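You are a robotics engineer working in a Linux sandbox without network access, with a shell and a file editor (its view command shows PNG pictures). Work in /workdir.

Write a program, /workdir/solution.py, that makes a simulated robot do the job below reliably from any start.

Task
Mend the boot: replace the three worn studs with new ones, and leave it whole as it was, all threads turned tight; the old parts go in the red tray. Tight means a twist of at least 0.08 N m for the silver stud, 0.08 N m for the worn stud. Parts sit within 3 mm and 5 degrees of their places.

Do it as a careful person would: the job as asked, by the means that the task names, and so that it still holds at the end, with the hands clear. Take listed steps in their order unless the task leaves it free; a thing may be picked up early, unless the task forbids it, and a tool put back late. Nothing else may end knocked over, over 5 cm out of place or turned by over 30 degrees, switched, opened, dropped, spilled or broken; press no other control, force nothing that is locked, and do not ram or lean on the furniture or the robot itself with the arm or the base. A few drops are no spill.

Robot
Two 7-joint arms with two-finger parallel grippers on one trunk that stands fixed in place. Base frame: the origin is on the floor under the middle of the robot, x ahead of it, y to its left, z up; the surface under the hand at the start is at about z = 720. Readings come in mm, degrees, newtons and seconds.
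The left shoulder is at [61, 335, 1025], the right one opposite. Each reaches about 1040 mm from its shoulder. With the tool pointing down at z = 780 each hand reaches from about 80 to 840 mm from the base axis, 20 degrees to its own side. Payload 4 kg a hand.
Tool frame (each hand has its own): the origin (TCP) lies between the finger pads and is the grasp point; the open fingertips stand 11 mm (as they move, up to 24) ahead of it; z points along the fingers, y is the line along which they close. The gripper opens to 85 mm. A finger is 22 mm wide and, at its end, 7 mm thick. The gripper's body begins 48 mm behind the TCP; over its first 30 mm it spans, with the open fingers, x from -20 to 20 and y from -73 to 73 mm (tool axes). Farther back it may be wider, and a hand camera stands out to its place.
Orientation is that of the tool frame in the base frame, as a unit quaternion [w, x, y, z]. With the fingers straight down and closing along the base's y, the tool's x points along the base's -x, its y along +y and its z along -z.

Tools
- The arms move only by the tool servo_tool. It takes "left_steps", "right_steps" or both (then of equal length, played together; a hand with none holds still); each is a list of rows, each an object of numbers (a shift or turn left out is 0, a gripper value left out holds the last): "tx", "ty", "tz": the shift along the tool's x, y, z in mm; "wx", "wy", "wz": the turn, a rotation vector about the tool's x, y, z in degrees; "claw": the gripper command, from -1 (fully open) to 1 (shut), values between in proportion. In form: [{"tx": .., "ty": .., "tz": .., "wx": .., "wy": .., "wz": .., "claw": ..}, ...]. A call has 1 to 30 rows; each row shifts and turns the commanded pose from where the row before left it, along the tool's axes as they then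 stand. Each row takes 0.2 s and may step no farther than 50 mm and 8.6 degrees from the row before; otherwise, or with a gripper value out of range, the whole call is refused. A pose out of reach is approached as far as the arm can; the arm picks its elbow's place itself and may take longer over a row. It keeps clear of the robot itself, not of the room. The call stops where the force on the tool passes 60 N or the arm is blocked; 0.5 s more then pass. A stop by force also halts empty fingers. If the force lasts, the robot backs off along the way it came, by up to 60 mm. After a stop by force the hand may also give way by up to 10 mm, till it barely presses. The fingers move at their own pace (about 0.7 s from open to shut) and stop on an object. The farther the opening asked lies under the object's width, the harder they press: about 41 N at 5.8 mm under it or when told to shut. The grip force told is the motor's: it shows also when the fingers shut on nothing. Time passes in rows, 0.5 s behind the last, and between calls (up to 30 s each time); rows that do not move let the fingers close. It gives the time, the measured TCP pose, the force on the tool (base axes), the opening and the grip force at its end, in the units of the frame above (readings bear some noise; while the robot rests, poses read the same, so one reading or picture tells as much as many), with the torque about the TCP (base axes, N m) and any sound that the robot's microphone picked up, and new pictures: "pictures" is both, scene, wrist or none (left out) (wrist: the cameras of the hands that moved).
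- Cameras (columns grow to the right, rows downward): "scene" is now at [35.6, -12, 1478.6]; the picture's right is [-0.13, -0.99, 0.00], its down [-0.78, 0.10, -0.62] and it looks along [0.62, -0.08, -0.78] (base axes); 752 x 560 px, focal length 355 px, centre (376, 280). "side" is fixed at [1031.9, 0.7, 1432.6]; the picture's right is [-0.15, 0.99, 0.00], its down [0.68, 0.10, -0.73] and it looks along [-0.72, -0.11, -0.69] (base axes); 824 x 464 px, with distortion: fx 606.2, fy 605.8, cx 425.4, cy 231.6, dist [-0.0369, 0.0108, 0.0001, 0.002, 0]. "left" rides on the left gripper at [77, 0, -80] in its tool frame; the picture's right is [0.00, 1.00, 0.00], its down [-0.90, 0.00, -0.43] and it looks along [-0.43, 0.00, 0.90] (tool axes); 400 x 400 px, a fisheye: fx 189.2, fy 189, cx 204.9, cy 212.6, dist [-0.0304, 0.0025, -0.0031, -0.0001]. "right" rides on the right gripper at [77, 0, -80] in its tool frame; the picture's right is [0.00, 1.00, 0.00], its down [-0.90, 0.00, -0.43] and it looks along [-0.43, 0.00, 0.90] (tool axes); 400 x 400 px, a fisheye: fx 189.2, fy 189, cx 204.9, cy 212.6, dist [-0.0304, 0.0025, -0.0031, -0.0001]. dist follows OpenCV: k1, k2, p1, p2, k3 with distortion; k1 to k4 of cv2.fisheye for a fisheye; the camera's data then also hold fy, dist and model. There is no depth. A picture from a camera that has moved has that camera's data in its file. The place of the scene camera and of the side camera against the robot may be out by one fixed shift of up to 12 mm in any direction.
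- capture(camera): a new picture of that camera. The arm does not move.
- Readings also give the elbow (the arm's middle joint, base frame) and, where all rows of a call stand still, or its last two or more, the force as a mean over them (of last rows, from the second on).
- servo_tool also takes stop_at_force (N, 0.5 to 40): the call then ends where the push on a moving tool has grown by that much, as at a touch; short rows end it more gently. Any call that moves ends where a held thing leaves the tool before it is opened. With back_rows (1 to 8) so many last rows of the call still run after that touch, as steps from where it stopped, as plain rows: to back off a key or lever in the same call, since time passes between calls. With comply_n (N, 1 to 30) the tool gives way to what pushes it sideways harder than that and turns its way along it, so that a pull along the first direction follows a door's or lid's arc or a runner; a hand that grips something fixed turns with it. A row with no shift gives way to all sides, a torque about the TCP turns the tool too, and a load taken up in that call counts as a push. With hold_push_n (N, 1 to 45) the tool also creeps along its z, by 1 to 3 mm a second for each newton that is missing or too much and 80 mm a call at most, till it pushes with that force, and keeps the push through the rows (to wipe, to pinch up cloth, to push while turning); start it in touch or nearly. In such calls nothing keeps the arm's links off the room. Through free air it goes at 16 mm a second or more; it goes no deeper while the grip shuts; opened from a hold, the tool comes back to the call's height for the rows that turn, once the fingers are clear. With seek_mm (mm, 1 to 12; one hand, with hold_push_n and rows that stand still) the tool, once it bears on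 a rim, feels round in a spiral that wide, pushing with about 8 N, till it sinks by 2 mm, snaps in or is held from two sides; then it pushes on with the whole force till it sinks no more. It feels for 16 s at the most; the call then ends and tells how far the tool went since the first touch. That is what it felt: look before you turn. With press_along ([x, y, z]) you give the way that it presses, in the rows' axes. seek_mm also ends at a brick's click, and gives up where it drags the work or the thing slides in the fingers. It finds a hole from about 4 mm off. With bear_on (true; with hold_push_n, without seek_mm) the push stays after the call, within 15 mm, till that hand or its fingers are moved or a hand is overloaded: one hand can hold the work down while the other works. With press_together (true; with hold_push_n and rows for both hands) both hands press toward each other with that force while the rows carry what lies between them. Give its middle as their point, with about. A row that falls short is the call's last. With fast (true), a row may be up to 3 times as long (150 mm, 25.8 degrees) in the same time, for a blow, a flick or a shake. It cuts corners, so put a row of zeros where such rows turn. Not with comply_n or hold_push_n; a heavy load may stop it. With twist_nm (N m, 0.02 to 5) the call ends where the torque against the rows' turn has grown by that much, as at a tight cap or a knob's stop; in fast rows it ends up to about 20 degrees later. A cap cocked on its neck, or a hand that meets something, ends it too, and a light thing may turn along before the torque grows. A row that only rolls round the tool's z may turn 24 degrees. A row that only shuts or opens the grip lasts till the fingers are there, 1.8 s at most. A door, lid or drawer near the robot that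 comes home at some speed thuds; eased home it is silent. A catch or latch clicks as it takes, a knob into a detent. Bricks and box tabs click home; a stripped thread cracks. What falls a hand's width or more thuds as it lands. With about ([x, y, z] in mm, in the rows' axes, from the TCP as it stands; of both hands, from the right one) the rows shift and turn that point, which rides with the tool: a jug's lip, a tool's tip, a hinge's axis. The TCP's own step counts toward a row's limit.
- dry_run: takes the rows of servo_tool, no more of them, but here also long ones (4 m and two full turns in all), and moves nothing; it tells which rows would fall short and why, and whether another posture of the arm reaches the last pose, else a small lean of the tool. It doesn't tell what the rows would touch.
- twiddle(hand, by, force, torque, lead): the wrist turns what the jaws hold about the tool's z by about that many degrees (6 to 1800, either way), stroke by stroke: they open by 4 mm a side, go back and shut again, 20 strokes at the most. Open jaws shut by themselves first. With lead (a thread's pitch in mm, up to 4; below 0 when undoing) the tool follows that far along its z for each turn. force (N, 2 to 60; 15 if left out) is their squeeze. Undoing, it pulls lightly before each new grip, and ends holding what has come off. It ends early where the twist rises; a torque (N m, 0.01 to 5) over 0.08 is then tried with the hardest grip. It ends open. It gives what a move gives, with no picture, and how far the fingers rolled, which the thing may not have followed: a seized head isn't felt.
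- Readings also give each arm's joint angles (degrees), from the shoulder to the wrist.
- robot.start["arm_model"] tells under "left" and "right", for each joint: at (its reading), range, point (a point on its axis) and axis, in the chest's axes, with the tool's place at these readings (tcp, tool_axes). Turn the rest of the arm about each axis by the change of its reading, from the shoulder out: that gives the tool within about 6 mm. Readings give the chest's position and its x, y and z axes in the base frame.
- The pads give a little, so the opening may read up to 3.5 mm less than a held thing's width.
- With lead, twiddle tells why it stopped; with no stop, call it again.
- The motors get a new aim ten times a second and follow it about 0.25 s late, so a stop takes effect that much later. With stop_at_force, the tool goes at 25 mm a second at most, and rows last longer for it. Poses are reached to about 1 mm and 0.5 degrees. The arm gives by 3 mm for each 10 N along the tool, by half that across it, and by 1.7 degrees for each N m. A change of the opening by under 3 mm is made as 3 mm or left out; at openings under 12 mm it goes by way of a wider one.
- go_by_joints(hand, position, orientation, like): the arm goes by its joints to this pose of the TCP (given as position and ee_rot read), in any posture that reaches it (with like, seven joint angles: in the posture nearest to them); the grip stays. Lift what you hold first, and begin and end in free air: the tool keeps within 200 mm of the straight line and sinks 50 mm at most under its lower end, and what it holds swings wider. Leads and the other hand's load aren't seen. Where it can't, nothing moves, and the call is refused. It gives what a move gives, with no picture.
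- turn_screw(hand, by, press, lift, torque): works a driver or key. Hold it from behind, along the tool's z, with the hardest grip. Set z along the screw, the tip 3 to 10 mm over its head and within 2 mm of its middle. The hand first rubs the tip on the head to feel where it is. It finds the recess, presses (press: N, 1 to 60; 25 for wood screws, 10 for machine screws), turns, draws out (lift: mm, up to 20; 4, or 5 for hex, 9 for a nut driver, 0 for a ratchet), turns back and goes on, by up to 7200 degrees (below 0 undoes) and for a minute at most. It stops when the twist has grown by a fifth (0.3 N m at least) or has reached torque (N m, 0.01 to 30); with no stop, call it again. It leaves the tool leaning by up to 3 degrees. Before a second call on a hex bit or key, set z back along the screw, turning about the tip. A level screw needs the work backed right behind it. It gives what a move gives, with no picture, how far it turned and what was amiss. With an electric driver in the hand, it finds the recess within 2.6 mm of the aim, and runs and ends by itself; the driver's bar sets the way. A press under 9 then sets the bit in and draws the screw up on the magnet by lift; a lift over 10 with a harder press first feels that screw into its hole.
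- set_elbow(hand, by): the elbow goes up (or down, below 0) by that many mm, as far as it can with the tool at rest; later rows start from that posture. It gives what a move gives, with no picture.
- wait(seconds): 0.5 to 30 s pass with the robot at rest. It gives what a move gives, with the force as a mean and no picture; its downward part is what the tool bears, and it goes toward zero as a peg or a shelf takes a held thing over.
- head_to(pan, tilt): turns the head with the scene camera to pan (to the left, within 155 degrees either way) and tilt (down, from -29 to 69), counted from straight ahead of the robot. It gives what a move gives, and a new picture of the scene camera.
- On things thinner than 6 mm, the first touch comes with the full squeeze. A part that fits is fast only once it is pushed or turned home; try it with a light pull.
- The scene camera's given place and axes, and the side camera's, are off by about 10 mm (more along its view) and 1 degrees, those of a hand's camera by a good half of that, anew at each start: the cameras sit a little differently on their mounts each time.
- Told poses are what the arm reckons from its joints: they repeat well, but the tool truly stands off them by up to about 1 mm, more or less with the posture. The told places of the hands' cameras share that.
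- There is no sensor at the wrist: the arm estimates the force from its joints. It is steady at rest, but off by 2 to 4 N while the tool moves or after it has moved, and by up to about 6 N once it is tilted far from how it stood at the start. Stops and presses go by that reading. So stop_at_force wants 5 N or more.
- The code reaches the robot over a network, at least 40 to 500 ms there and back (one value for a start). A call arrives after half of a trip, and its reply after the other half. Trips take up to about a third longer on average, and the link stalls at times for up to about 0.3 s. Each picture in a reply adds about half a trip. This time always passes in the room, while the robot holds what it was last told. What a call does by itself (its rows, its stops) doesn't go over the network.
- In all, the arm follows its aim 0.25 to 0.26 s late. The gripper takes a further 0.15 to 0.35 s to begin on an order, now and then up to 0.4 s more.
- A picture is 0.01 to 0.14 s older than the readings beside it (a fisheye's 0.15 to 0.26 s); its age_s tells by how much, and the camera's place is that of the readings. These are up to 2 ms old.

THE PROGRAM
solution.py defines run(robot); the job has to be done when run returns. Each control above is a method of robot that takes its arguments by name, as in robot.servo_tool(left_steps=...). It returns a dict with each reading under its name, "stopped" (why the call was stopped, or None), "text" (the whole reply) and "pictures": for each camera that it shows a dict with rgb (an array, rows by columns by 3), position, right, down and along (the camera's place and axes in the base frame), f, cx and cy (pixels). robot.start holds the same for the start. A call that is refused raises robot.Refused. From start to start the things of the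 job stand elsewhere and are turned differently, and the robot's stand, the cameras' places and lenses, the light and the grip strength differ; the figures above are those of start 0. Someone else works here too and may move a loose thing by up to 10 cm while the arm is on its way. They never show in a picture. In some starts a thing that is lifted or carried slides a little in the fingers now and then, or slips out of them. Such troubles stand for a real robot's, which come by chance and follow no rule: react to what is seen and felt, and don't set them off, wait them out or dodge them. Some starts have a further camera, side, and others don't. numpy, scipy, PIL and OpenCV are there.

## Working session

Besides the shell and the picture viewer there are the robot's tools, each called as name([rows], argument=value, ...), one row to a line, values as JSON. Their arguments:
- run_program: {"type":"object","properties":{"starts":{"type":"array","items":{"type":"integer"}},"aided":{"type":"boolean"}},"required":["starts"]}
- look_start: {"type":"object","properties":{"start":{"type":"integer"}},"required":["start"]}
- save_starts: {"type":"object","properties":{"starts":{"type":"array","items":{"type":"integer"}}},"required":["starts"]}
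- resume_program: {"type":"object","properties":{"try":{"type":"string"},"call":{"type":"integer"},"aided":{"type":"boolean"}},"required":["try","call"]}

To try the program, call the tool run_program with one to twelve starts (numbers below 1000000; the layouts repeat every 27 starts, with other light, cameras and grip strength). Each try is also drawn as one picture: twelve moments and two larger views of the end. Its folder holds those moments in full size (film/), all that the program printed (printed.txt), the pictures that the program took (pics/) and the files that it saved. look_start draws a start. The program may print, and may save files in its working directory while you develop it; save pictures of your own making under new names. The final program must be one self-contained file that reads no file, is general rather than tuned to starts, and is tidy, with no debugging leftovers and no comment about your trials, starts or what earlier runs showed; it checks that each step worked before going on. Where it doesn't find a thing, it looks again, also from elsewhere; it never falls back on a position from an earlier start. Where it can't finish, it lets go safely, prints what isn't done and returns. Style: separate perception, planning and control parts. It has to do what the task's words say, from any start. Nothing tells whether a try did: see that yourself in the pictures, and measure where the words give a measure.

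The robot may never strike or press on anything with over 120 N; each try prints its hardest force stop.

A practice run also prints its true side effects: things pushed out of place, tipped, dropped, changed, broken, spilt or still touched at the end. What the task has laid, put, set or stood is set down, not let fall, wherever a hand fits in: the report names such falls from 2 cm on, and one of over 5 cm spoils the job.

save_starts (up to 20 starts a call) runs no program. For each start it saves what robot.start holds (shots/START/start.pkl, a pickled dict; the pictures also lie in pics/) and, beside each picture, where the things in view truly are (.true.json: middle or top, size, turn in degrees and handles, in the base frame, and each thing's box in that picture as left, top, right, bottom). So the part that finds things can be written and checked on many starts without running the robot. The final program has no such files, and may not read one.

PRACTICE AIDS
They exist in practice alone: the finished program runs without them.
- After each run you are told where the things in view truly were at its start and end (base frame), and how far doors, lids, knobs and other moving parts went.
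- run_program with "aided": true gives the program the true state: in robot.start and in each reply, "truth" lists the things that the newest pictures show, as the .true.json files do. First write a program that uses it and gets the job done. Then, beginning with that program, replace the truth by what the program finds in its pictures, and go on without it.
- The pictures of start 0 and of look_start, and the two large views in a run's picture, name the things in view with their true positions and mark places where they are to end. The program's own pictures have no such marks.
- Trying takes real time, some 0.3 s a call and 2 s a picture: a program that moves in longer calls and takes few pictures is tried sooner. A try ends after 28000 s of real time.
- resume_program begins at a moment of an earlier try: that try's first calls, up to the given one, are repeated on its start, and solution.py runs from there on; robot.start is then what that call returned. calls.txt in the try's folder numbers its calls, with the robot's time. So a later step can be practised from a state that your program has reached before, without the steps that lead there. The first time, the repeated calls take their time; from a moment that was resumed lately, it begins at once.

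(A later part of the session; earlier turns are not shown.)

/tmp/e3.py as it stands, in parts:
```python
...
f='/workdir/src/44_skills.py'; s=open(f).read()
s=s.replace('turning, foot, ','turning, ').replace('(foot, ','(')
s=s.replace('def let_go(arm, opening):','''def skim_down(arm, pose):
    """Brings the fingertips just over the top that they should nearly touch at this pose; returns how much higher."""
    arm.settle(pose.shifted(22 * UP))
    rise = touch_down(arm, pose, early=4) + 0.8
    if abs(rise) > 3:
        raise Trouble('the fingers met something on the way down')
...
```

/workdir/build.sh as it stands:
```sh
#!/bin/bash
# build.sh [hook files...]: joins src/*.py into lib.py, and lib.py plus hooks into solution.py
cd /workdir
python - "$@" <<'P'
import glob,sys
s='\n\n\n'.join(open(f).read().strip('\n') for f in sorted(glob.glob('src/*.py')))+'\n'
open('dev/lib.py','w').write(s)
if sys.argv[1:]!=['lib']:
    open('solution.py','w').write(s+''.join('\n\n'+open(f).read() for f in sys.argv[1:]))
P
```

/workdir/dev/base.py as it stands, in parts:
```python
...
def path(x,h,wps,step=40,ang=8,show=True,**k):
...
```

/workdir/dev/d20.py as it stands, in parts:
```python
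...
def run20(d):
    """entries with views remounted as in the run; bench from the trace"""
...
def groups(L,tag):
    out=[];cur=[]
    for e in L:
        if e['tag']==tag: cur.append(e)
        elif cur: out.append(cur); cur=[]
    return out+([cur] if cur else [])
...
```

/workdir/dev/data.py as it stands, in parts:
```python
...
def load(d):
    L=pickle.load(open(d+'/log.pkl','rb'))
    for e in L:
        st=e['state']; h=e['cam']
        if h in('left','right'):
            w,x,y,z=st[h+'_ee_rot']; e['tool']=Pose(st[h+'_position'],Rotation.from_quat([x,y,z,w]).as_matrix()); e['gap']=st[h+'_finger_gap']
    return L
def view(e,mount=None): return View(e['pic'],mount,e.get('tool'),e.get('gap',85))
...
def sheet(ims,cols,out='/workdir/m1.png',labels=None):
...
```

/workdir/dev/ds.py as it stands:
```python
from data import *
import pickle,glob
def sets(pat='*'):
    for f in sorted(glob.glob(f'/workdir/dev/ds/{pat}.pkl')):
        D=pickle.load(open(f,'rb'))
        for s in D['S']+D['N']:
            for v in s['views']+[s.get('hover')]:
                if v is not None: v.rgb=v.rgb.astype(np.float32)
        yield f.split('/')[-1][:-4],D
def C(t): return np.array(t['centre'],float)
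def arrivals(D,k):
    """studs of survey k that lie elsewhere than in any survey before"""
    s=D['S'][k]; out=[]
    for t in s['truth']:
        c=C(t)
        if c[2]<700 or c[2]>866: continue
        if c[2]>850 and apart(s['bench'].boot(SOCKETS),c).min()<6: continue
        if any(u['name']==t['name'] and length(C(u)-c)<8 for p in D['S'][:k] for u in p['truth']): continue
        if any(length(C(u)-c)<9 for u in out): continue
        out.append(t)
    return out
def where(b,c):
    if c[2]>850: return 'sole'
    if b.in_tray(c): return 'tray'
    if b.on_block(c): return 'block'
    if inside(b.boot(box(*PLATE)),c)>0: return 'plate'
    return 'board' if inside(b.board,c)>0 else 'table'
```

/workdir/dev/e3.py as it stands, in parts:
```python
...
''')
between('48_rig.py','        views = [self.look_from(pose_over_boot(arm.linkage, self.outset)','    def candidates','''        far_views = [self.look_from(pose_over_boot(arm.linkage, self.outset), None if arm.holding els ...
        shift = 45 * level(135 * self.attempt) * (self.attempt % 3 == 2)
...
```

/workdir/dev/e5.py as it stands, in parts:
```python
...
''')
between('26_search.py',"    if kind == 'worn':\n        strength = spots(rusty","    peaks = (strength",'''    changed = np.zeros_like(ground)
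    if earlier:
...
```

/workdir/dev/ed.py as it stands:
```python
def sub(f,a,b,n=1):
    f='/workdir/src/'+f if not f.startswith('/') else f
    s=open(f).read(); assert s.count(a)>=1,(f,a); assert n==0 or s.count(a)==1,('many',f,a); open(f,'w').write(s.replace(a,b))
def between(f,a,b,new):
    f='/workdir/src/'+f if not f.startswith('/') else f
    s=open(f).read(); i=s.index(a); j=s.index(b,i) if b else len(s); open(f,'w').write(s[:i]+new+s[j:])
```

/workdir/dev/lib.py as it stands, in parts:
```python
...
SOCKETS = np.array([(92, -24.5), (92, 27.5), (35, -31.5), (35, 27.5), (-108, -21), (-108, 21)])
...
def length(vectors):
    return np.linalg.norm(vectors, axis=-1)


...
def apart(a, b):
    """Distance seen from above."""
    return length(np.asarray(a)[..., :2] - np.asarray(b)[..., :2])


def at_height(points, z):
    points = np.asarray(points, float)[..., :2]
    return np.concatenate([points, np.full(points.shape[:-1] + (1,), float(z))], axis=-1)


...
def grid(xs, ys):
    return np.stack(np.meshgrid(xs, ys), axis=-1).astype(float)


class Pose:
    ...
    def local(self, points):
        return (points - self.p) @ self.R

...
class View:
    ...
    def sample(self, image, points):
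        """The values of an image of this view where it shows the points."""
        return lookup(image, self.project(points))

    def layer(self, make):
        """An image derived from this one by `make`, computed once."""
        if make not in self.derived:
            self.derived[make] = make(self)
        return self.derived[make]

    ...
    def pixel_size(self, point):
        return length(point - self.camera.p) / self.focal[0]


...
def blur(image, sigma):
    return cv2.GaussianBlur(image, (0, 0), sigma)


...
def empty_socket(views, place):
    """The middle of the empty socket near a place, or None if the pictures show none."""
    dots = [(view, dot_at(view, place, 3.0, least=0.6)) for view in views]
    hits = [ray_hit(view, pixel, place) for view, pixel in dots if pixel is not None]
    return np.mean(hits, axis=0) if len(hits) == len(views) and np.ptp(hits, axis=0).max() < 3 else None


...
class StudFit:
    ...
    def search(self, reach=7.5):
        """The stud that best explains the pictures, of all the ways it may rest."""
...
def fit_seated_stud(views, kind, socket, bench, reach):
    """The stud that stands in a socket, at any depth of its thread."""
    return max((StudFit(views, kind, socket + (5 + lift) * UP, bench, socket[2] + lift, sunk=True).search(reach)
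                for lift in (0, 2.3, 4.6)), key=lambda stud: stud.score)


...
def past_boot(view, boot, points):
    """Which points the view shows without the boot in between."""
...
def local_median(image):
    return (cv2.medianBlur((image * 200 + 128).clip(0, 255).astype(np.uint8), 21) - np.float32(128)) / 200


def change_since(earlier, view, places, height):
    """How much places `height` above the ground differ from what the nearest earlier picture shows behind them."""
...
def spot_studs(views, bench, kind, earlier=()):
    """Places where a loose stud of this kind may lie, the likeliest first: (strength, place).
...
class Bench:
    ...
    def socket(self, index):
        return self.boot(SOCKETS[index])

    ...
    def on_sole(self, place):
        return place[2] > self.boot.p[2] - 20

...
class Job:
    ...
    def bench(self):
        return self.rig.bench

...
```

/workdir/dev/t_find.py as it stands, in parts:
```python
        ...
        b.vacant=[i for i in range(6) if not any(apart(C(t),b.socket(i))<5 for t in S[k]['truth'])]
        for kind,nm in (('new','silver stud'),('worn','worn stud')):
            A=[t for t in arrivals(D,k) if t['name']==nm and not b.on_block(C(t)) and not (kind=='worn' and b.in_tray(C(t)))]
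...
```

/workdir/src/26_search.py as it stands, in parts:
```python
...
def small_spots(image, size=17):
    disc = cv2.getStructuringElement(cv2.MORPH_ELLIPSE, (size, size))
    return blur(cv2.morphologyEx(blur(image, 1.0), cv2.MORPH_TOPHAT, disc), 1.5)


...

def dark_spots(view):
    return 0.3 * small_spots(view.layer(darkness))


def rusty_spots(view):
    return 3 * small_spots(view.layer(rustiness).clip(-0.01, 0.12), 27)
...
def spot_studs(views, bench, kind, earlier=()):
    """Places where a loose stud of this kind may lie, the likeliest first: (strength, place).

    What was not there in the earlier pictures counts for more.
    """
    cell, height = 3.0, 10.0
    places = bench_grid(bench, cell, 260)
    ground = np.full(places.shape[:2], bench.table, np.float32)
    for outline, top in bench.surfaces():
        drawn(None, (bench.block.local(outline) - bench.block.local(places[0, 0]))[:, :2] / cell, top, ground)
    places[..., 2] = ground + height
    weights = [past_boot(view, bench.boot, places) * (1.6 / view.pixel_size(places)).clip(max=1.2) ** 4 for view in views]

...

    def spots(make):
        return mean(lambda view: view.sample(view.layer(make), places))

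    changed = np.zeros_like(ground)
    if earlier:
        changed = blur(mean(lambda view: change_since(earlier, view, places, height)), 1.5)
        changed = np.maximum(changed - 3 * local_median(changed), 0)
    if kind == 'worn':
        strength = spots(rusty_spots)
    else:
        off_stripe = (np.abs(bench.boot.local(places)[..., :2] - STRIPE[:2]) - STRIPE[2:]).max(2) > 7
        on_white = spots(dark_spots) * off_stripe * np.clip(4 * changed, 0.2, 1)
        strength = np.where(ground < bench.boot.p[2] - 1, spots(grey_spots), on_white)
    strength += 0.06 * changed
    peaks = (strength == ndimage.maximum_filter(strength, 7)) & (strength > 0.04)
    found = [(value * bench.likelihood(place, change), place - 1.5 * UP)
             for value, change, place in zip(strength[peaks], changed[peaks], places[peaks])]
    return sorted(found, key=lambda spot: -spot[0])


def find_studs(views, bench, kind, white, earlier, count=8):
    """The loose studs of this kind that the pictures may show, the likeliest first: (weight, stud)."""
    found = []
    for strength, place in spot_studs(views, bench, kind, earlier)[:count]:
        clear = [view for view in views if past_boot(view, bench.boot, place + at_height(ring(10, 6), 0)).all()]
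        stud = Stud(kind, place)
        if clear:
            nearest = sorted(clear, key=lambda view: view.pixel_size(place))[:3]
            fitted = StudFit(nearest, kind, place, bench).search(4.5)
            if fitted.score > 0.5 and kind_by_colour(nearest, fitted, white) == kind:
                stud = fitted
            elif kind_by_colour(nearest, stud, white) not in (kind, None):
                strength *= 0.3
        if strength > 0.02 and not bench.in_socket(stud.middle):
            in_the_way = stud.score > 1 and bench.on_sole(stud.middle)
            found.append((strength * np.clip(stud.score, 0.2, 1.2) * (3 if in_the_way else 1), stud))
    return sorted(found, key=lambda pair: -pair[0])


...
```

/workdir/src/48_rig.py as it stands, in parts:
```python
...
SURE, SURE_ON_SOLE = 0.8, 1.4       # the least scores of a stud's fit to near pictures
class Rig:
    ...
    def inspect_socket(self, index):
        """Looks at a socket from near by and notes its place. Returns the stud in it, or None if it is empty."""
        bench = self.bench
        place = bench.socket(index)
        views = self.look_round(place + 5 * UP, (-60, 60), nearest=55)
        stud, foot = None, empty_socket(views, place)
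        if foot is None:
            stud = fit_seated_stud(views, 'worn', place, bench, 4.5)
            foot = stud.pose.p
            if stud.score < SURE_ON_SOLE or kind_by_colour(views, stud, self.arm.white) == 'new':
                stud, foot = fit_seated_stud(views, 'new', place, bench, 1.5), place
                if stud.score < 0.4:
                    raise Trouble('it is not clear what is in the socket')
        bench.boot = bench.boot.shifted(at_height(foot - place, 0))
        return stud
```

```bash
cd /workdir/dev; cat > t_sole5.py <<'E'
from ds import *
import os
if not os.path.exists('sole_far.pkl'):
    out=[]
    for name,D in sets('024*'):
        S=D['S']
        for k in range(1,len(S)):
            b=S[k]['bench']
            T=[C(t) for t in S[k]['truth'] if t['name']=='silver stud' and C(t)[2]>850 and apart(b.boot(SOCKETS),C(t)).min()>6]
            out.append(dict(name=name[9:]+' %d'%k,views=S[k]['views'],first=S[0]['views'],bench=b,b0=S[0]['bench'],T=T,white=D['white']))
    pickle.dump(out,open('sole_far.pkl','wb'))
X=pickle.load(open('sole_far.pkl','rb'))
def edginess(view): return blur(length(view.layer(edge_field)).astype(np.float32),0.5)
ims=[];lab=[]
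for x in X[0:55:3]:
    b=x['bench']; places=b.boot(at_height(grid(np.arange(-150,150,1.5),np.arange(-54,54,1.5)),10))
    W=[past_boot(v,b.boot,places)*(1.6/v.pixel_size(places)).clip(max=1.2)**4 for v in x['views']]
    mean=lambda f:(sum(w*f(v) for v,w in zip(x['views'],W))/(sum(W)+.25)).astype(np.float32)
    ch=mean(lambda v:change_since(x['first'],v,places,10)); dk=mean(lambda v:v.sample(v.layer(dark_spots),places)); ed=mean(lambda v:v.sample(v.layer(edginess),places))
    v=x['views'][0]
    row=[v.sample(v.rgb,places).clip(0,255)]+[np.dstack([m]*3).clip(0,255) for m in (ch*300,dk*2000,ed*500)]
    for m in row:
        for c in x['T']: cv2.circle(m,tuple(((b.boot.local(c)[:2]+(150,54))/1.5).round().astype(int)),8,(0,255,0),1)
    ims.append(np.hstack(row)); lab.append(x['name'])
    for v in x['views']+x['first']: v.derived={}
sheet(ims,2,labels=lab)
E
python t_sole5.py
```

```text
(no output)
```

View /workdir/m1.png

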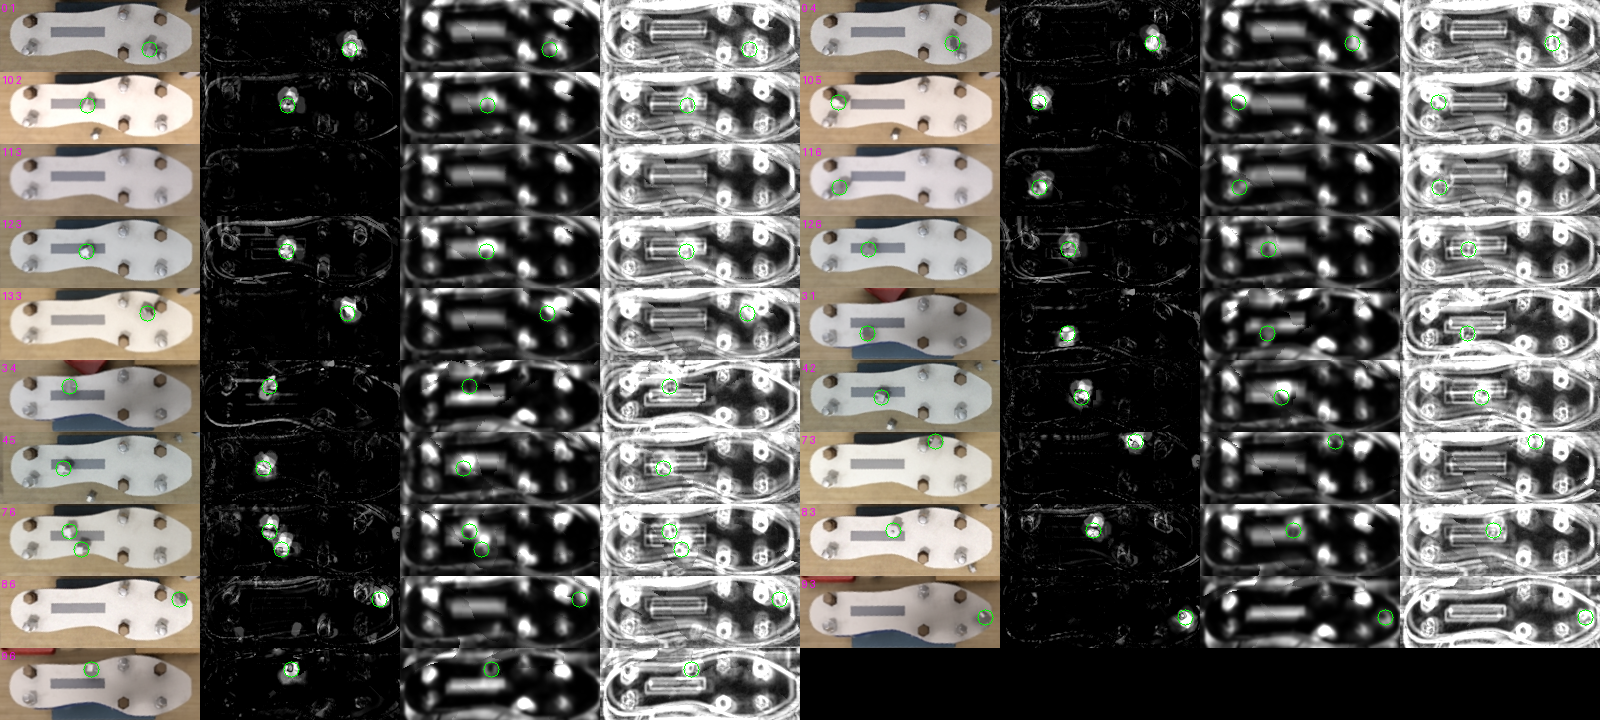

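```bash
cd /workdir/dev; cat > e7.py <<'E'
from ed import *
sub('26_search.py','''def dark_spots(view):
    return 0.3 * small_spots(view.layer(darkness))


''','')
between('26_search.py',"    if kind == 'worn':\n        strength = spots(rusty","    strength += 0.06",'''    if kind == 'worn':
        strength = spots(rusty_spots)
    else:
        strength = np.where(ground < bench.boot.p[2] - 1, spots(grey_spots), 0.12 * changed)
''')
sub('26_search.py','''    What was not there in the earlier pictures counts for more.
''','''    What was not there in the earlier pictures counts for more; a new stud on the white sole shows only by that.
''')
sub('26_search.py',"bench).search(4.5)","bench).search(7.5 if bench.on_sole(place) else 4.5)")
E
python e7.py; cd ..; ./build.sh lib; cd dev; cat > t_sole6.py <<'E'
from ds import *
from multiprocessing import Pool
X=pickle.load(open('sole_far.pkl','rb'))
def job(i):
    x=X[i]; b=x['bench']
    F=[(w,s) for w,s in find_studs(x['views'],b,'new',x['white'],x['first'],5) if b.on_sole(s.middle)]
    for v in x['views']+x['first']: v.derived={}
    return x['name']+': '+'/'.join('%.2f s%.1f e%.0f'%(w,s.score,min([99]+[apart(s.middle,c) for c in x['T']])) for w,s in F)+(' MISSED' if any(all(apart(s.middle,c)>9 for w,s in F) for c in x['T']) else '')
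if __name__=='__main__':
  with Pool(2) as P: print(' | '.join(P.map(job,range(len(X)))))
E
export OMP_NUM_THREADS=1 OPENBLAS_NUM_THREADS=1; python t_sole6.py
```

```text
0 1: 0.53 s1.0 e1 | 0 2: 0.50 s1.3 e1 | 0 3: 0.57 s1.4 e1 | 0 4: 0.54 s1.4 e1 | 0 5:  MISSED | 10 1: 0.65 s1.3 e1 | 10 2:  MISSED | 10 3: 0.03 s0.0 e6 | 10 4: 0.59 s1.2 e1 | 10 5: 0.55 s1.1 e1 | 11 1: 0.59 s1.2 e0 | 11 2: 0.12 s0.9 e1 | 11 3:  | 11 4: 0.16 s0.8 e11 MISSED | 11 5: 0.35 s1.1 e10 MISSED | 11 6: 0.12 s0.8 e0 | 12 1:  | 12 2: 0.08 s0.9 e0 | 12 3: 0.40 s1.3 e1 | 12 4: 0.37 s1.1 e1 | 12 5: 0.64 s1.5 e1 | 12 6: 0.24 s1.1 e1 | 13 1: 0.70 s1.4 e1 | 13 2: 0.51 s1.2 e1 | 13 3: 0.55 s1.1 e1 | 13 4: 0.62 s1.2 e1 | 13 5: 0.55 s1.2 e10/0.02 s0.0 e5 MISSED | 3 1: 0.82 s1.4 e1 | 3 2: 0.46 s1.3 e2 | 3 3: 0.45 s1.2 e1 | 3 4: 0.28 s1.4 e1 | 3 5: 0.27 s1.3 e1 | 4 1: 0.30 s1.5 e1 | 4 2: 0.53 s1.2 e7 | 4 3: 0.08 s0.8 e8/0.07 s1.0 e0 | 4 4: 0.54 s1.3 e1 | 4 5: 0.46 s1.2 e0 | 7 1:  | 7 2: 0.57 s1.2 e1 | 7 3: 0.68 s1.5 e0 | 7 4: 0.63 s1.2 e0 | 7 5: 0.46 s1.3 e1/0.45 s1.2 e1 | 7 6:  MISSED | 8 1:  MISSED | 8 2: 0.50 s1.2 e10 MISSED | 8 3:  MISSED | 8 4:  MISSED | 8 5:  | 8 6: 0.61 s1.2 e3 | 9 1: 0.59 s1.2 e4 | 9 2: 0.44 s1.2 e1 | 9 3: 0.74 s1.4 e4 | 9 4: 0.63 s1.3 e1 | 9 5:  | 9 6: 0.48 s1.2 e0
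```

```bash
cd /workdir/dev; cat > t_sole7.py <<'E'
from ds import *
X=pickle.load(open('sole_far.pkl','rb'))
ims=[];lab=[]
for x in X:
    if x['name'] not in ('0 5','10 2','7 6','8 1','8 3','8 4','11 5','13 5'): continue
    b=x['bench']; c=x['T'][0]
    sp=spot_studs(x['views'],b,'new',x['first'])
    print(x['name'],b.boot.local(c).round(),[(i,round(float(s),2),b.boot.local(p).round().tolist()) for i,(s,p) in enumerate(sp) if apart(p,c)<25])
    places=b.boot(at_height(grid(np.arange(-150,150,3.),np.arange(-54,54,3.)),10))
    W=[past_boot(v,b.boot,places)*(1.6/v.pixel_size(places)).clip(max=1.2)**4 for v in x['views']]
    mean=lambda f:(sum(w*f(v) for v,w in zip(x['views'],W))/(sum(W)+.25)).astype(np.float32)
    ch=blur(mean(lambda v:change_since(x['first'],v,places,10)),1.5)
    ims+=[cv2.resize(m*300,None,fx=3,fy=3) for m in (ch,local_median(ch))]; lab+=[x['name'],'']
sheet(ims,4,labels=lab)
E
python t_sole7.py
```

```text
0 5 [-81.  -9.  11.] [(5, 0.09, [-73.0, -19.0, 8.0])]
10 2 [-19.  -5.   8.] [(7, 0.08, [-16.0, -20.0, 9.0])]
11 5 [-62.  -4.   7.] [(2, 0.1, [-55.0, -10.0, 8.0])]
13 5 [-27.   8.   7.] [(1, 0.15, [-25.0, 1.0, 9.0])]
7 6 [-47. -13.   8.] [(6, 0.09, [-44.0, -25.0, 8.0])]
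8 1 [-55.  -6.   8.] [(5, 0.13, [-49.0, -14.0, 9.0])]
8 3 [-11. -15.  11.] [(9, 0.08, [-10.0, -11.0, 9.0]), (26, 0.03, [-10.0, -38.0, -106.0])]
8 4 [-78.  16.  11.] [(5, 0.11, [-70.0, 7.0, 9.0]), (28, 0.02, [-91.0, 37.0, -106.0])]
```

```bash
cd /workdir/dev; sed -i 's/0.12 \* changed)/0.2 * changed)/; s/search(7.5 if bench.on_sole/search(12 if bench.on_sole/' ../src/26_search.py; cd ..; ./build.sh lib; cd dev; sed -i "s/x\['first'\],5)/x['first'])/" t_sole6.py; export OMP_NUM_THREADS=1 OPENBLAS_NUM_THREADS=1; time python t_sole6.py; cat t_seat.py
```

```text
0 1:  MISSED | 0 2: 0.72 s1.3 e1 | 0 3: 0.82 s1.4 e1 | 0 4: 0.78 s1.4 e1 | 0 5: 0.42 s1.0 e15 MISSED | 10 1: 0.93 s1.3 e1 | 10 2: 0.12 s1.0 e11 MISSED | 10 3: 0.04 s0.0 e6 | 10 4: 0.85 s1.2 e1 | 10 5: 0.05 s0.0 e7 | 11 1: 0.85 s1.2 e0 | 11 2: 0.17 s0.9 e1 | 11 3:  | 11 4: 0.24 s0.9 e1 | 11 5: 0.50 s1.1 e10 MISSED | 11 6:  MISSED | 12 1:  | 12 2: 0.11 s0.9 e0 | 12 3: 0.58 s1.3 e1 | 12 4: 0.03 s0.0 e8 | 12 5: 0.93 s1.5 e1 | 12 6: 0.35 s1.1 e1 | 13 1: 1.01 s1.4 e1 | 13 2: 0.74 s1.2 e1 | 13 3: 0.05 s0.0 e8 | 13 4: 0.89 s1.2 e1 | 13 5: 0.79 s1.2 e10/0.03 s0.0 e5 MISSED | 3 1: 1.19 s1.4 e1 | 3 2: 0.67 s1.3 e2 | 3 3: 0.65 s1.2 e1 | 3 4: 0.40 s1.4 e1 | 3 5: 0.40 s1.3 e1 | 4 1: 0.43 s1.5 e1 | 4 2: 0.76 s1.2 e1 | 4 3: 0.13 s1.0 e0/0.11 s1.0 e0 | 4 4: 0.78 s1.3 e1 | 4 5: 0.66 s1.2 e0 | 7 1:  | 7 2: 0.82 s1.2 e1 | 7 3: 0.98 s1.5 e0 | 7 4: 0.91 s1.2 e0 | 7 5: 0.67 s1.3 e1/0.66 s1.2 e1 | 7 6: 0.46 s1.1 e2/0.39 s1.3 e1 | 8 1: 0.67 s1.3 e11 MISSED | 8 2: 0.73 s1.4 e1 | 8 3: 0.42 s1.1 e14/0.40 s1.3 e4 | 8 4: 0.60 s1.3 e2 | 8 5:  | 8 6: 0.88 s1.2 e3 | 9 1: 0.85 s1.2 e4 | 9 2: 0.64 s1.2 e1 | 9 3: 1.06 s1.4 e4 | 9 4: 0.91 s1.3 e1 | 9 5:  | 9 6: 0.69 s1.2 e0
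from d20 import *
import glob
for d in sorted(glob.glob('/workdir/runs/020_start*'))[:7]:
    L,b,w=run20(d)
    for G in groups(L,'inspect_socket'):
        V=[e['view'] for e in G][:2]
        T=[t for e in G[:2] for t in e['truth'] or [] if 'stud' in t['name'] and 'centre' in t and 850<t['centre'][2]<866]
        t=min(T,key=lambda t:sum(apart(v.tool.p,t['centre']) for v in V))
        if sum(apart(v.tool.p,t['centre']) for v in V)>90: continue
        c=np.array(t['centre'],float); s=fit_seated_stud(V,'worn',at_height(c,b.boot.p[2]),b,4.5)
        pts=lambda v: s.middle + np.vstack([ring(radius) for radius in (2, 3.5, 5, 6)]) @ v.camera.R[:, :2].T
        print(d[-2:],t['name'][:4],round(s.score,2),kind_by_colour(V,s,w[G[0]['cam']]),[round(float(np.median(v.sample(v.layer(rustiness),pts(v)))),3) for v in V],end='; ')
real	3m27.943s
user	6m39.178s
sys	0m5.858s
```

```bash
cd /workdir/dev; sed -i 's/search(12 if bench.on_sole/search(9 if bench.on_sole/' ../src/26_search.py; cd ..; ./build.sh lib; cd dev; sed -n '/^def empty_socket/,/^def /p' lib.py | head -40; cat > t_seat2.py <<'E'
from d20 import *
from multiprocessing import Pool
def job(d):
    L,b,w=run20(d); out=[]
    for G in groups(L,'inspect_socket'):
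        V=[e['view'] for e in G][:2]
        i=np.argmin([sum(apart(v.tool.p,b.socket(i)) for v in V) for i in range(6)]); p=b.socket(i)
        T=[t for e in G[:2] for t in e['truth'] or [] if 'stud' in t['name'] and 'centre' in t and 850<t['centre'][2]<870 and apart(np.array(t['centre']),p)<7]
        if T: p=at_height(np.array(T[0]['centre'],float),p[2])
        e=empty_socket(V,p)
        if T and T[0]['name'][0]=='w': out.append('w%.1f/%.1f'%(fit_seated_stud(V,'worn',p,b,4.5).score,fit_seated_stud(V,'new',p,b,1.5).score)); continue
        s=fit_seated_stud(V,'new',p,b,1.5)
        out.append('%s%s %.2f'%('SILVER t%d z%d '%(T[0]['tilt'],T[0]['centre'][2]) if T else 'none','(E)'*(e is not None),s.score))
    return d[-3:]+' '+'; '.join(out)
if __name__=='__main__':
    with Pool(2) as P: print('\n'.join(P.map(job,sorted(glob.glob('/workdir/runs/023_start*')))))
E
export OMP_NUM_THREADS=1 OPENBLAS_NUM_THREADS=1; time python t_seat2.py
```

```text
def empty_socket(views, place):
    """The middle of the empty socket near a place, or None if the pictures show none."""
    dots = [(view, dot_at(view, place, 3.0, least=0.6)) for view in views]
    hits = [ray_hit(view, pixel, place) for view, pixel in dots if pixel is not None]
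    return np.mean(hits, axis=0) if len(hits) == len(views) and np.ptp(hits, axis=0).max() < 3 else None


def holes_in(view, block, search=24):
112 w2.3/2.5
113 w2.2/2.4
114 w2.5/2.9; none(E) 0.68; none(E) 0.55; w2.5/2.9; none(E) 0.48
115 w2.5/2.8; none(E) 0.70; none(E) 0.66; none(E) 0.65
116 w2.5/2.8; none(E) 0.68; SILVER t0 z863  1.41
117 w2.3/2.5; none(E) 0.57; none(E) 0.76; none(E) 0.56
118 w2.5/2.9; none(E) 0.67; SILVER t0 z863  1.51
119 w2.4/2.8
120 w2.5/2.8
121 w2.5/2.8; none(E) 0.69; SILVER t0 z863  1.49
122 w2.5/2.9; none(E) 0.74; none(E) 0.68; none(E) 0.71
123 w2.4/2.7; none(E) 0.62; none(E) 0.71; none(E) 0.66
real	0m35.088s
user	0m58.260s
sys	0m3.772s
```

```bash
cd /workdir; python - <<'E'
import sys; sys.path.insert(0,'dev')
from ed import *
sub('48_rig.py',"if stud.score < 0.4:","if stud.score < SURE:")
E
./build.sh lib; cp -r src src_v24; cd dev; python names.py; cd ..; awk 'length>120{print FILENAME":"FNR": "length}' src/*.py; cat src/10_geometry.py src/22_boot.py; sed -n '198,260p' src/34_plans.py
```

```text
unused local start in ring
unused local side in gripper_parts
unused local margin in match_sole
unused local place in empty_socket
unused local scores in holes_in
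unused local z in __init__
unused local .0 in genexpr
unused local .0 in genexpr
unused local .0 in genexpr
unused local pose in cost
unused local .0 in genexpr
unused local .0 in genexpr
unused local .0 in genexpr
unused local bare in sole_white
unused local place in forget
unused local without in solids
unused local a in solids
unused local b in solids
unused local half in solids
unused local place in height_at
unused local .0 in genexpr
unused local .0 in genexpr
unused local linkage in survey_poses
unused local shift in survey_poses
unused local at in lambda
unused local .0 in genexpr
unused local raiser in plan_laying
unused local height in arc
unused local turn in free
unused local height in plan_lifting
unused local at_hole in plan_lifting
unused local .0 in genexpr
unused local bound_for in pick
unused local .0 in genexpr
long lines 19 of 2113
src/22_boot.py:56: 122
src/22_boot.py:131: 124
src/24_stud.py:215: 127
src/26_search.py:70: 122
src/26_search.py:73: 127
src/30_room.py:43: 123
src/30_room.py:51: 131
src/30_room.py:157: 121
src/30_room.py:202: 122
src/30_room.py:209: 125
src/34_plans.py:21: 124
src/34_plans.py:60: 123
src/34_plans.py:156: 128
src/34_plans.py:239: 121
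src/40_arm.py:107: 134
src/48_rig.py:173: 123
src/50_job.py:35: 125
src/50_job.py:41: 126
src/50_job.py:220: 129
# ======================================================================================================
# Geometry
# ======================================================================================================

UP = np.array([0.0, 0.0, 1.0])


def length(vectors):
    return np.linalg.norm(vectors, axis=-1)


def unit(vectors):
    return vectors / (length(vectors)[..., None] + 1e-12)


def spin(vector):
    """The rotation matrix of a rotation vector."""
    return cv2.Rodrigues(np.radians(np.asarray(vector, float)))[0]


def spin_vector(matrix):
    return Rotation.from_matrix(matrix).as_rotvec(degrees=True)


def level(angle):
    """The level unit vector with this azimuth."""
    return np.array([math.cos(math.radians(angle)), math.sin(math.radians(angle)), 0.0])


def azimuth(vector):
    return math.degrees(math.atan2(vector[1], vector[0]))


def angle_between(a, b):
    return math.degrees(math.acos(np.clip(unit(a) @ unit(b), -1, 1)))


def wrap(angle, period=360):
    return (angle + period / 2) % period - period / 2


def apart(a, b):
    """Distance seen from above."""
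    return length(np.asarray(a)[..., :2] - np.asarray(b)[..., :2])


def at_height(points, z):
    points = np.asarray(points, float)[..., :2]
    return np.concatenate([points, np.full(points.shape[:-1] + (1,), float(z))], axis=-1)


def box(x, y, half_x, half_y):
    return np.array([(x - half_x, y - half_y), (x + half_x, y - half_y),
                     (x + half_x, y + half_y), (x - half_x, y + half_y)])


def ring(radius, count=12, start=0.0):
    return radius * np.array([level(start + 360 * i / count)[:2] for i in range(count)])


def grid(xs, ys):
    return np.stack(np.meshgrid(xs, ys), axis=-1).astype(float)


class Pose:
    """A frame: its origin p and its axes, the columns of R."""

    def __init__(self, p, R):
        self.p, self.R = np.array(p, float), np.array(R, float)

    @classmethod
    def flat(cls, x, y, z, yaw):
        return cls((x, y, z), spin(yaw * UP))

    @property
    def yaw(self):
        return azimuth(self.R[:, 0])

    @property
    def z(self):
        return self.R[:, 2]

    def __call__(self, points):
        """From this frame into the base frame; points with two coordinates lie in its xy plane."""
        points = np.asarray(points, float)
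        return self.p + points @ self.R[:, :points.shape[-1]].T

    def __mul__(self, other):
        return Pose(self(other.p), self.R @ other.R)

    def local(self, points):
        return (points - self.p) @ self.R

    def inverse(self):
        return Pose(-self.p @ self.R, self.R.T)

    def shifted(self, by):
        return Pose(self.p + by, self.R)

    def turned(self, vector, about=None):
        about = self.p if about is None else about
        turn = spin(vector)
        return Pose(about + turn @ (self.p - about), turn @ self.R)

    def step_to(self, other):
        """The shift and the turn that lead to another pose, along this one's axes."""
        return self.local(other.p), spin_vector(self.R.T @ other.R)


def pointing(facing, lean=0.0, side_lean=0.0):
    """Axes of a tool that points down with its camera toward `facing`; a lean above 0 lifts the camera."""
    return spin(facing * UP) @ np.diag([1.0, -1.0, -1.0]) @ spin([0, lean, 0]) @ spin([side_lean, 0, 0])


def tool_with(point, at, R):
    """The tool pose with axes R that has `point` at the tool coordinates `at`."""
    return Pose(point - R @ np.asarray(at, float), R)


def swing_and_facing(R):
    """Splits tool axes into a swing away from straight down and the facing before that swing."""
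    swing = unit(np.cross(-UP, R[:, 2])) * angle_between(-UP, R[:, 2])
    return swing, azimuth(spin(-swing) @ R[:, 0])
# ======================================================================================================
# Perception: the boot, the block and the tray
# ======================================================================================================

def sole_pattern(yaw, cell):
    """How bright the sole and its surroundings look from above, and the part of that image which counts."""
    size = 2 * math.ceil(165 / cell) + 1

    def pixels(outline):
        return Pose.flat(0, 0, 0, yaw)(outline)[:, :2] / cell + size // 2

    pattern = drawn((size, size), pixels(SOLE))
    reach = 2 * round(16 / cell) + 1
    counts = cv2.dilate(pattern, cv2.getStructuringElement(cv2.MORPH_ELLIPSE, (reach, reach)))
    drawn(None, pixels(box(*STRIPE)), 0.4, pattern)
    for socket in SOCKETS:
        drawn(None, pixels(socket + ring(9)), 0.4, pattern)
    return blur(pattern, 0.7), counts


def match_sole(view, z, xs, ys, yaws):
    """The best match of the sole in one picture: (score, pose)."""
    cell = xs[1] - xs[0]
    margin = math.ceil(165 / cell)
    wide = [np.arange(-margin, len(values) + margin) * cell + values[0] for values in (xs, ys)]
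    points = at_height(grid(*wide), z)
    shown = view.shows(points).astype(np.float32)
    blue = view.sample(view.rgb, points)[..., 2] * shown

    def summed(image, kernel):
        return cv2.matchTemplate(image, kernel, cv2.TM_CCORR)

    best = (0.0, None)
    for yaw in yaws:
        pattern, counts = sole_pattern(yaw, cell)
        pattern *= counts
        area = summed(shown, counts) + 1
        sum_blue, sum_pattern = summed(blue, counts), summed(shown, pattern)
        together = summed(blue, pattern) - sum_blue * sum_pattern / area
        spread_blue = summed(blue ** 2, counts) - sum_blue ** 2 / area
        spread_pattern = summed(shown, pattern ** 2) - sum_pattern ** 2 / area
        score = together / np.sqrt((np.abs(spread_blue) + 100 * area) * (np.abs(spread_pattern) + 1))
        score *= np.sqrt(area / counts.sum())
        row, column = np.unravel_index(score.argmax(), score.shape)
        if score[row, column] > best[0]:
            best = (float(score[row, column]), Pose.flat(xs[column], ys[row], z, yaw))
    return best


def search_boot(view, z):
    """Searches one picture for the boot anywhere within reach: (score, pose of its sole)."""
    score, pose = match_sole(view, z, np.arange(300, 950, 6.0), np.arange(-750, 750, 6.0), range(0, 360, 8))
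    for cell, turn in ((3.0, 2.0), (1.0, 0.5)):
        if pose is not None:
            steps = np.arange(-3, 4)
            score, pose = match_sole(view, z, pose.p[0] + cell * steps, pose.p[1] + cell * steps, pose.yaw + turn * steps)
    return score, pose


def dark_dots(view):
    """By what share each pixel is darker than its surroundings."""
    red = view.rgb[..., 0]
    around = cv2.medianBlur(red.astype(np.uint8), 19).astype(np.float32)
    return blur(np.clip(1 - (red + 5) / (around + 5), 0, 1) * (around > 30), 0.8) * view.layer(open_part)


def dot_at(view, place, radius, least=0.25):
    """The middle of the dark dot of this radius nearest to a place, in pixels; None if there is none."""
    size = radius / view.pixel_size(place)
    half = math.ceil(3 * size + 3)
    column, row = view.project(place).round().astype(int)
    window = np.s_[max(row - half, 0):row + half + 1, max(column - half, 0):column + half + 1]
    dots = view.layer(dark_dots)[window]
    if dots.shape != (2 * half + 1, 2 * half + 1):
        return None
    offsets = grid(*[np.arange(-half, half + 1)] * 2)
    peak = np.unravel_index((dots * (length(offsets) < 2 * size + 1)).argmax(), dots.shape)
    labels, _ = ndimage.label(dots > 0.35 * dots[peak])
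    blob = labels == labels[peak]
    if (dots[peak] < least or blob.sum() > 2.2 * math.pi * (size + 1) ** 2
            or not view.layer(open_part)[window][ndimage.binary_dilation(blob)].all()):
        return None
    weights = np.clip(dots / dots[peak] - 0.35, 0, 0.25) * blob
    return (column, row) + (offsets * weights[..., None]).sum((0, 1)) / weights.sum()


def ray_hit(view, pixel, near):
    """The place at the height of `near`, and close to it, that shows at a pixel."""
    fit = least_squares(lambda xy: view.project(at_height(xy, near[2])) - pixel, near[:2])
    return at_height(fit.x, near[2])


def empty_socket(views, place):
    """The middle of the empty socket near a place, or None if the pictures show none."""
    dots = [(view, dot_at(view, place, 3.0, least=0.6)) for view in views]
    hits = [ray_hit(view, pixel, place) for view, pixel in dots if pixel is not None]
    return np.mean(hits, axis=0) if len(hits) == len(views) and np.ptp(hits, axis=0).max() < 3 else None


def holes_in(view, block, search=24):
    """The block's holes in one picture: (places on the block, pixels)."""
    shifts = at_height(grid(*[np.arange(-search, search + 1, 1.5)] * 2), 0).reshape(-1, 3)
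    dots = cv2.dilate(view.layer(dark_dots), np.ones((3, 3)))
    scores = view.sample(dots, block(HOLES) + shifts[:, None]).sum(1) - 0.005 * length(shifts)
    found = [(hole, dot_at(view, block(hole) + shifts[scores.argmax()], 2.5)) for hole in HOLES]
    found = [pair for pair in found if pair[1] is not None]
    return tuple(map(np.array, zip(*found))) if len(found) >= 3 else None


def fit_block(views, guess, mount=None):
    """The block's pose from its holes, and the mount error of the camera that saw them, unless that is given.

    The views are left with that mount error.
    """
    sightings = [(view, holes_in(view, guess)) for view in views]
    sightings = [(view, *holes) for view, holes in sightings if holes]
    if len(sightings) < (3 if mount is None else 1):
        raise Trouble("the block's holes are not to be seen")

    def unpack(values):
        return Pose.flat(*values[:2], guess.p[2], values[2]), values[3:] if mount is None else mount

    def misses(values):
        block, error = unpack(values)
        pixels = []
        for view, holes, seen in sightings:
            view.remount(error)
            pixels.append((view.project(block(holes)) - seen).ravel())
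        return np.concatenate([*pixels, error * 0.3 / (6, 6, 6, 0.7, 0.7, 0.7)])

    fit = least_squares(misses, [*guess.p[:2], guess.yaw, *np.zeros(6 if mount is None else 0)], loss='cauchy', f_scale=0.7)
    if np.median(np.abs(misses(fit.x)[:-6])) > 1.2:
        raise Trouble("the dots seen do not fit the block's holes")
    block, error = unpack(fit.x)
    for view in views:
        view.remount(error)
    return block, error


@dataclass
class Turning:
    """How a hand turns the upright stud whose axis goes through `foot`.

    The hand keeps its lean, faces between `low` and `high`, and has the stud at `offset` along the tool's x.
    """
    foot: np.ndarray
    lean: float
    offset: float
    low: float = 0.0
    high: float = 0.0
    OPENING = 25.0

    def grip(self, facing, height=2.0):
        """The grasp with the fingertips `height` above the foot."""
        rise = height + (self.offset + PAD_HALF) * math.sin(math.radians(self.lean))
        return tool_with(self.foot + rise * UP, (self.offset, 0, FINGERTIP), pointing(facing, self.lean))

    def arc(self, start, end, height=2.0):
        count = max(1, math.ceil(abs(end - start) / (8 if self.lean else 12) - 1e-6))
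        return [self.grip(facing, height) for facing in np.linspace(start, end, count + 1)[1:]]

    def stud_at_mouth(self, kind):
        """In tool axes, the stud that is gripped at the sole while it stands at the mouth of its thread."""
        return Stud.at(kind, self.grip(0).inverse() * Pose.flat(*self.foot + (PIN_LENGTH - 0.5) * UP, 90))

    def first(self, flats, way):
        """The facing at which a stroke starts, lined up with flats that are gripped at the facing `flats`."""
        return self.low + (flats - self.low + 1e-6) % 60 if way > 0 else self.high - (self.high - flats + 1e-6) % 60


def plan_turning(linkage, bench, foot):
    """The most upright way to turn the stud at `foot` in long enough strokes."""
    room, outward = Room(bench, foot), linkage.outward(foot)
    for lean, needed in ((0, 120), (12, 90), (20, 60), (28, 60), (28, 30)):
        turning = Turning(foot, lean, -4.0 if lean else 0.0)

        def free(turn):
            poses = [turning.grip(outward + side * turn, 10) for side in (-1, 1)]
            return all(map(linkage.reaches, poses)) and linkage.clearance(room, poses, turning.OPENING, foot[2] + 20) > 5

        half = 30 * len(list(itertools.takewhile(free, range(30, 151, 30))))
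        if half >= needed:
            return replace(turning, low=outward - half, high=outward + half)
    raise Trouble('the socket is out of reach')


def plan_lifting(linkage, bench, stud, turning, height):
    """The grasp on a stud that stands in the block that suits its turning later on: (pose, opening)."""
    at_hole = replace(turning, foot=stud.pose.p)
    options = [(abs(wrap(facing - turning.high)) / 400, at_hole.grip(facing, height), 30)
               for facing in stud.heading + np.arange(30, 360, 60)]
    best = cheapest(linkage, Room(bench, stud.middle), options, stud.pose.p[2], 15)
    if best is None:
        raise Trouble('there is no room to grip the stud in the block')
    return best[1:]
```

```bash
cd /workdir; ls; ls src; wc -l src/*.py; awk 'length>120{print FILENAME":"FNR": "$0}' src/*.py; cat build.sh
```

```text
build.sh
dev
m1.png
m2.png
pics
runs
shots
solution.py
src
src_v19
src_v21
src_v22
src_v24
start0
summ.py
00_head.py
10_geometry.py
20_view.py
22_boot.py
24_stud.py
26_search.py
30_room.py
34_plans.py
40_arm.py
44_skills.py
48_rig.py
50_job.py
   62 src/00_head.py
  123 src/10_geometry.py
   92 src/20_view.py
  137 src/22_boot.py
  235 src/24_stud.py
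  174 src/26_search.py
  227 src/30_room.py
  255 src/34_plans.py
  136 src/40_arm.py
  166 src/44_skills.py
  194 src/48_rig.py
  290 src/50_job.py
 2091 total
src/22_boot.py:56:             score, pose = match_sole(view, z, pose.p[0] + cell * steps, pose.p[1] + cell * steps, pose.yaw + turn * steps)
src/22_boot.py:131:     fit = least_squares(misses, [*guess.p[:2], guess.yaw, *np.zeros(6 if mount is None else 0)], loss='cauchy', f_scale=0.7)
src/24_stud.py:215:         best = minimize(cost, simplex[0], method='Nelder-Mead', options=dict(initial_simplex=simplex, xatol=0.08, fatol=0.002))
src/26_search.py:70:     weights = [past_boot(view, bench.boot, places) * (1.6 / view.pixel_size(places)).clip(max=1.2) ** 4 for view in views]
src/26_search.py:73:         return (sum(weight * measure(view) for view, weight in zip(views, weights)) / (sum(weights) + 0.25)).astype(np.float32)
src/30_room.py:43:             walls = [box(s * (a - half), 0, half, b) for s in (-1, 1)] + [box(0, s * (b - half), a, half) for s in (-1, 1)]
src/30_room.py:51:         return max([self.table] + [top for outline, top in self.surfaces() if inside(outline, place) >= 0 and top < place[2] + 20])
src/30_room.py:157:         return self.shoulder + foot * along + math.sqrt(max(UPPER_ARM ** 2 - foot ** 2, 0)) * unit(UP - along[2] * along)
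src/30_room.py:202:         return [self.within_reach(pose.shifted(height * UP)) for height in np.linspace(0, rise, math.ceil(rise / 30) + 1)]
src/30_room.py:209:         count = max(1, math.ceil(length(goal.p - start.p) / 40), math.ceil(math.hypot(turn, length(goal_swing - swing)) / 8))
src/34_plans.py:21:     return [pose for pose in poses if 330 < linkage.stretch(pose) <= REACH and abs(linkage.roll(pose)) < linkage.ROLL_LIMIT]
src/34_plans.py:60:     spot = max(bench.block([(0, 0), (-30, 0), (30, 0)]), key=lambda at: min([40] + [apart(at, thing) for thing in things]))
src/34_plans.py:156:         awkward = [raising_cost(raiser, room, resting(kind, place, heading + slack, 90, ground), ground) for slack in (-12, 12)]
src/34_plans.py:239:             return all(map(linkage.reaches, poses)) and linkage.clearance(room, poses, turning.OPENING, foot[2] + 20) > 5
src/40_arm.py:107:             self.read(self.robot.go_by_joints(hand=self.side, position=goal.p.tolist(), orientation=[w, x, y, z], like=like.tolist()))
src/48_rig.py:173:         bench.loose = [stud for stud in bench.loose if not bench.in_tray(stud.middle)] + [Stud('worn', at) for at in taken]
src/50_job.py:35:         self.bench.loose = [stud for weight, stud in self.candidates[:WORN_STUDS + 1] if weight > 0.08 and stud.score > SURE]
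src/50_job.py:41:         weights = [weight * 0.4 ** sum(apart(stud.middle, place) < 12 for place in self.tried) for weight, stud in candidates]
src/50_job.py:220:         self.sockets = dict.fromkeys(sorted(worn, key=lambda index: self.arm.linkage.strain([self.bench.socket(index)])), 'worn')
#!/bin/bash
# build.sh [hook files...]: joins src/*.py into lib.py, and lib.py plus hooks into solution.py
cd /workdir
python - "$@" <<'P'
import glob,sys
s='\n\n\n'.join(open(f).read().strip('\n') for f in sorted(glob.glob('src/*.py')))+'\n'
open('dev/lib.py','w').write(s)
if sys.argv[1:]!=['lib']:
    open('solution.py','w').write(s+''.join('\n\n'+open(f).read() for f in sys.argv[1:]))
P
```

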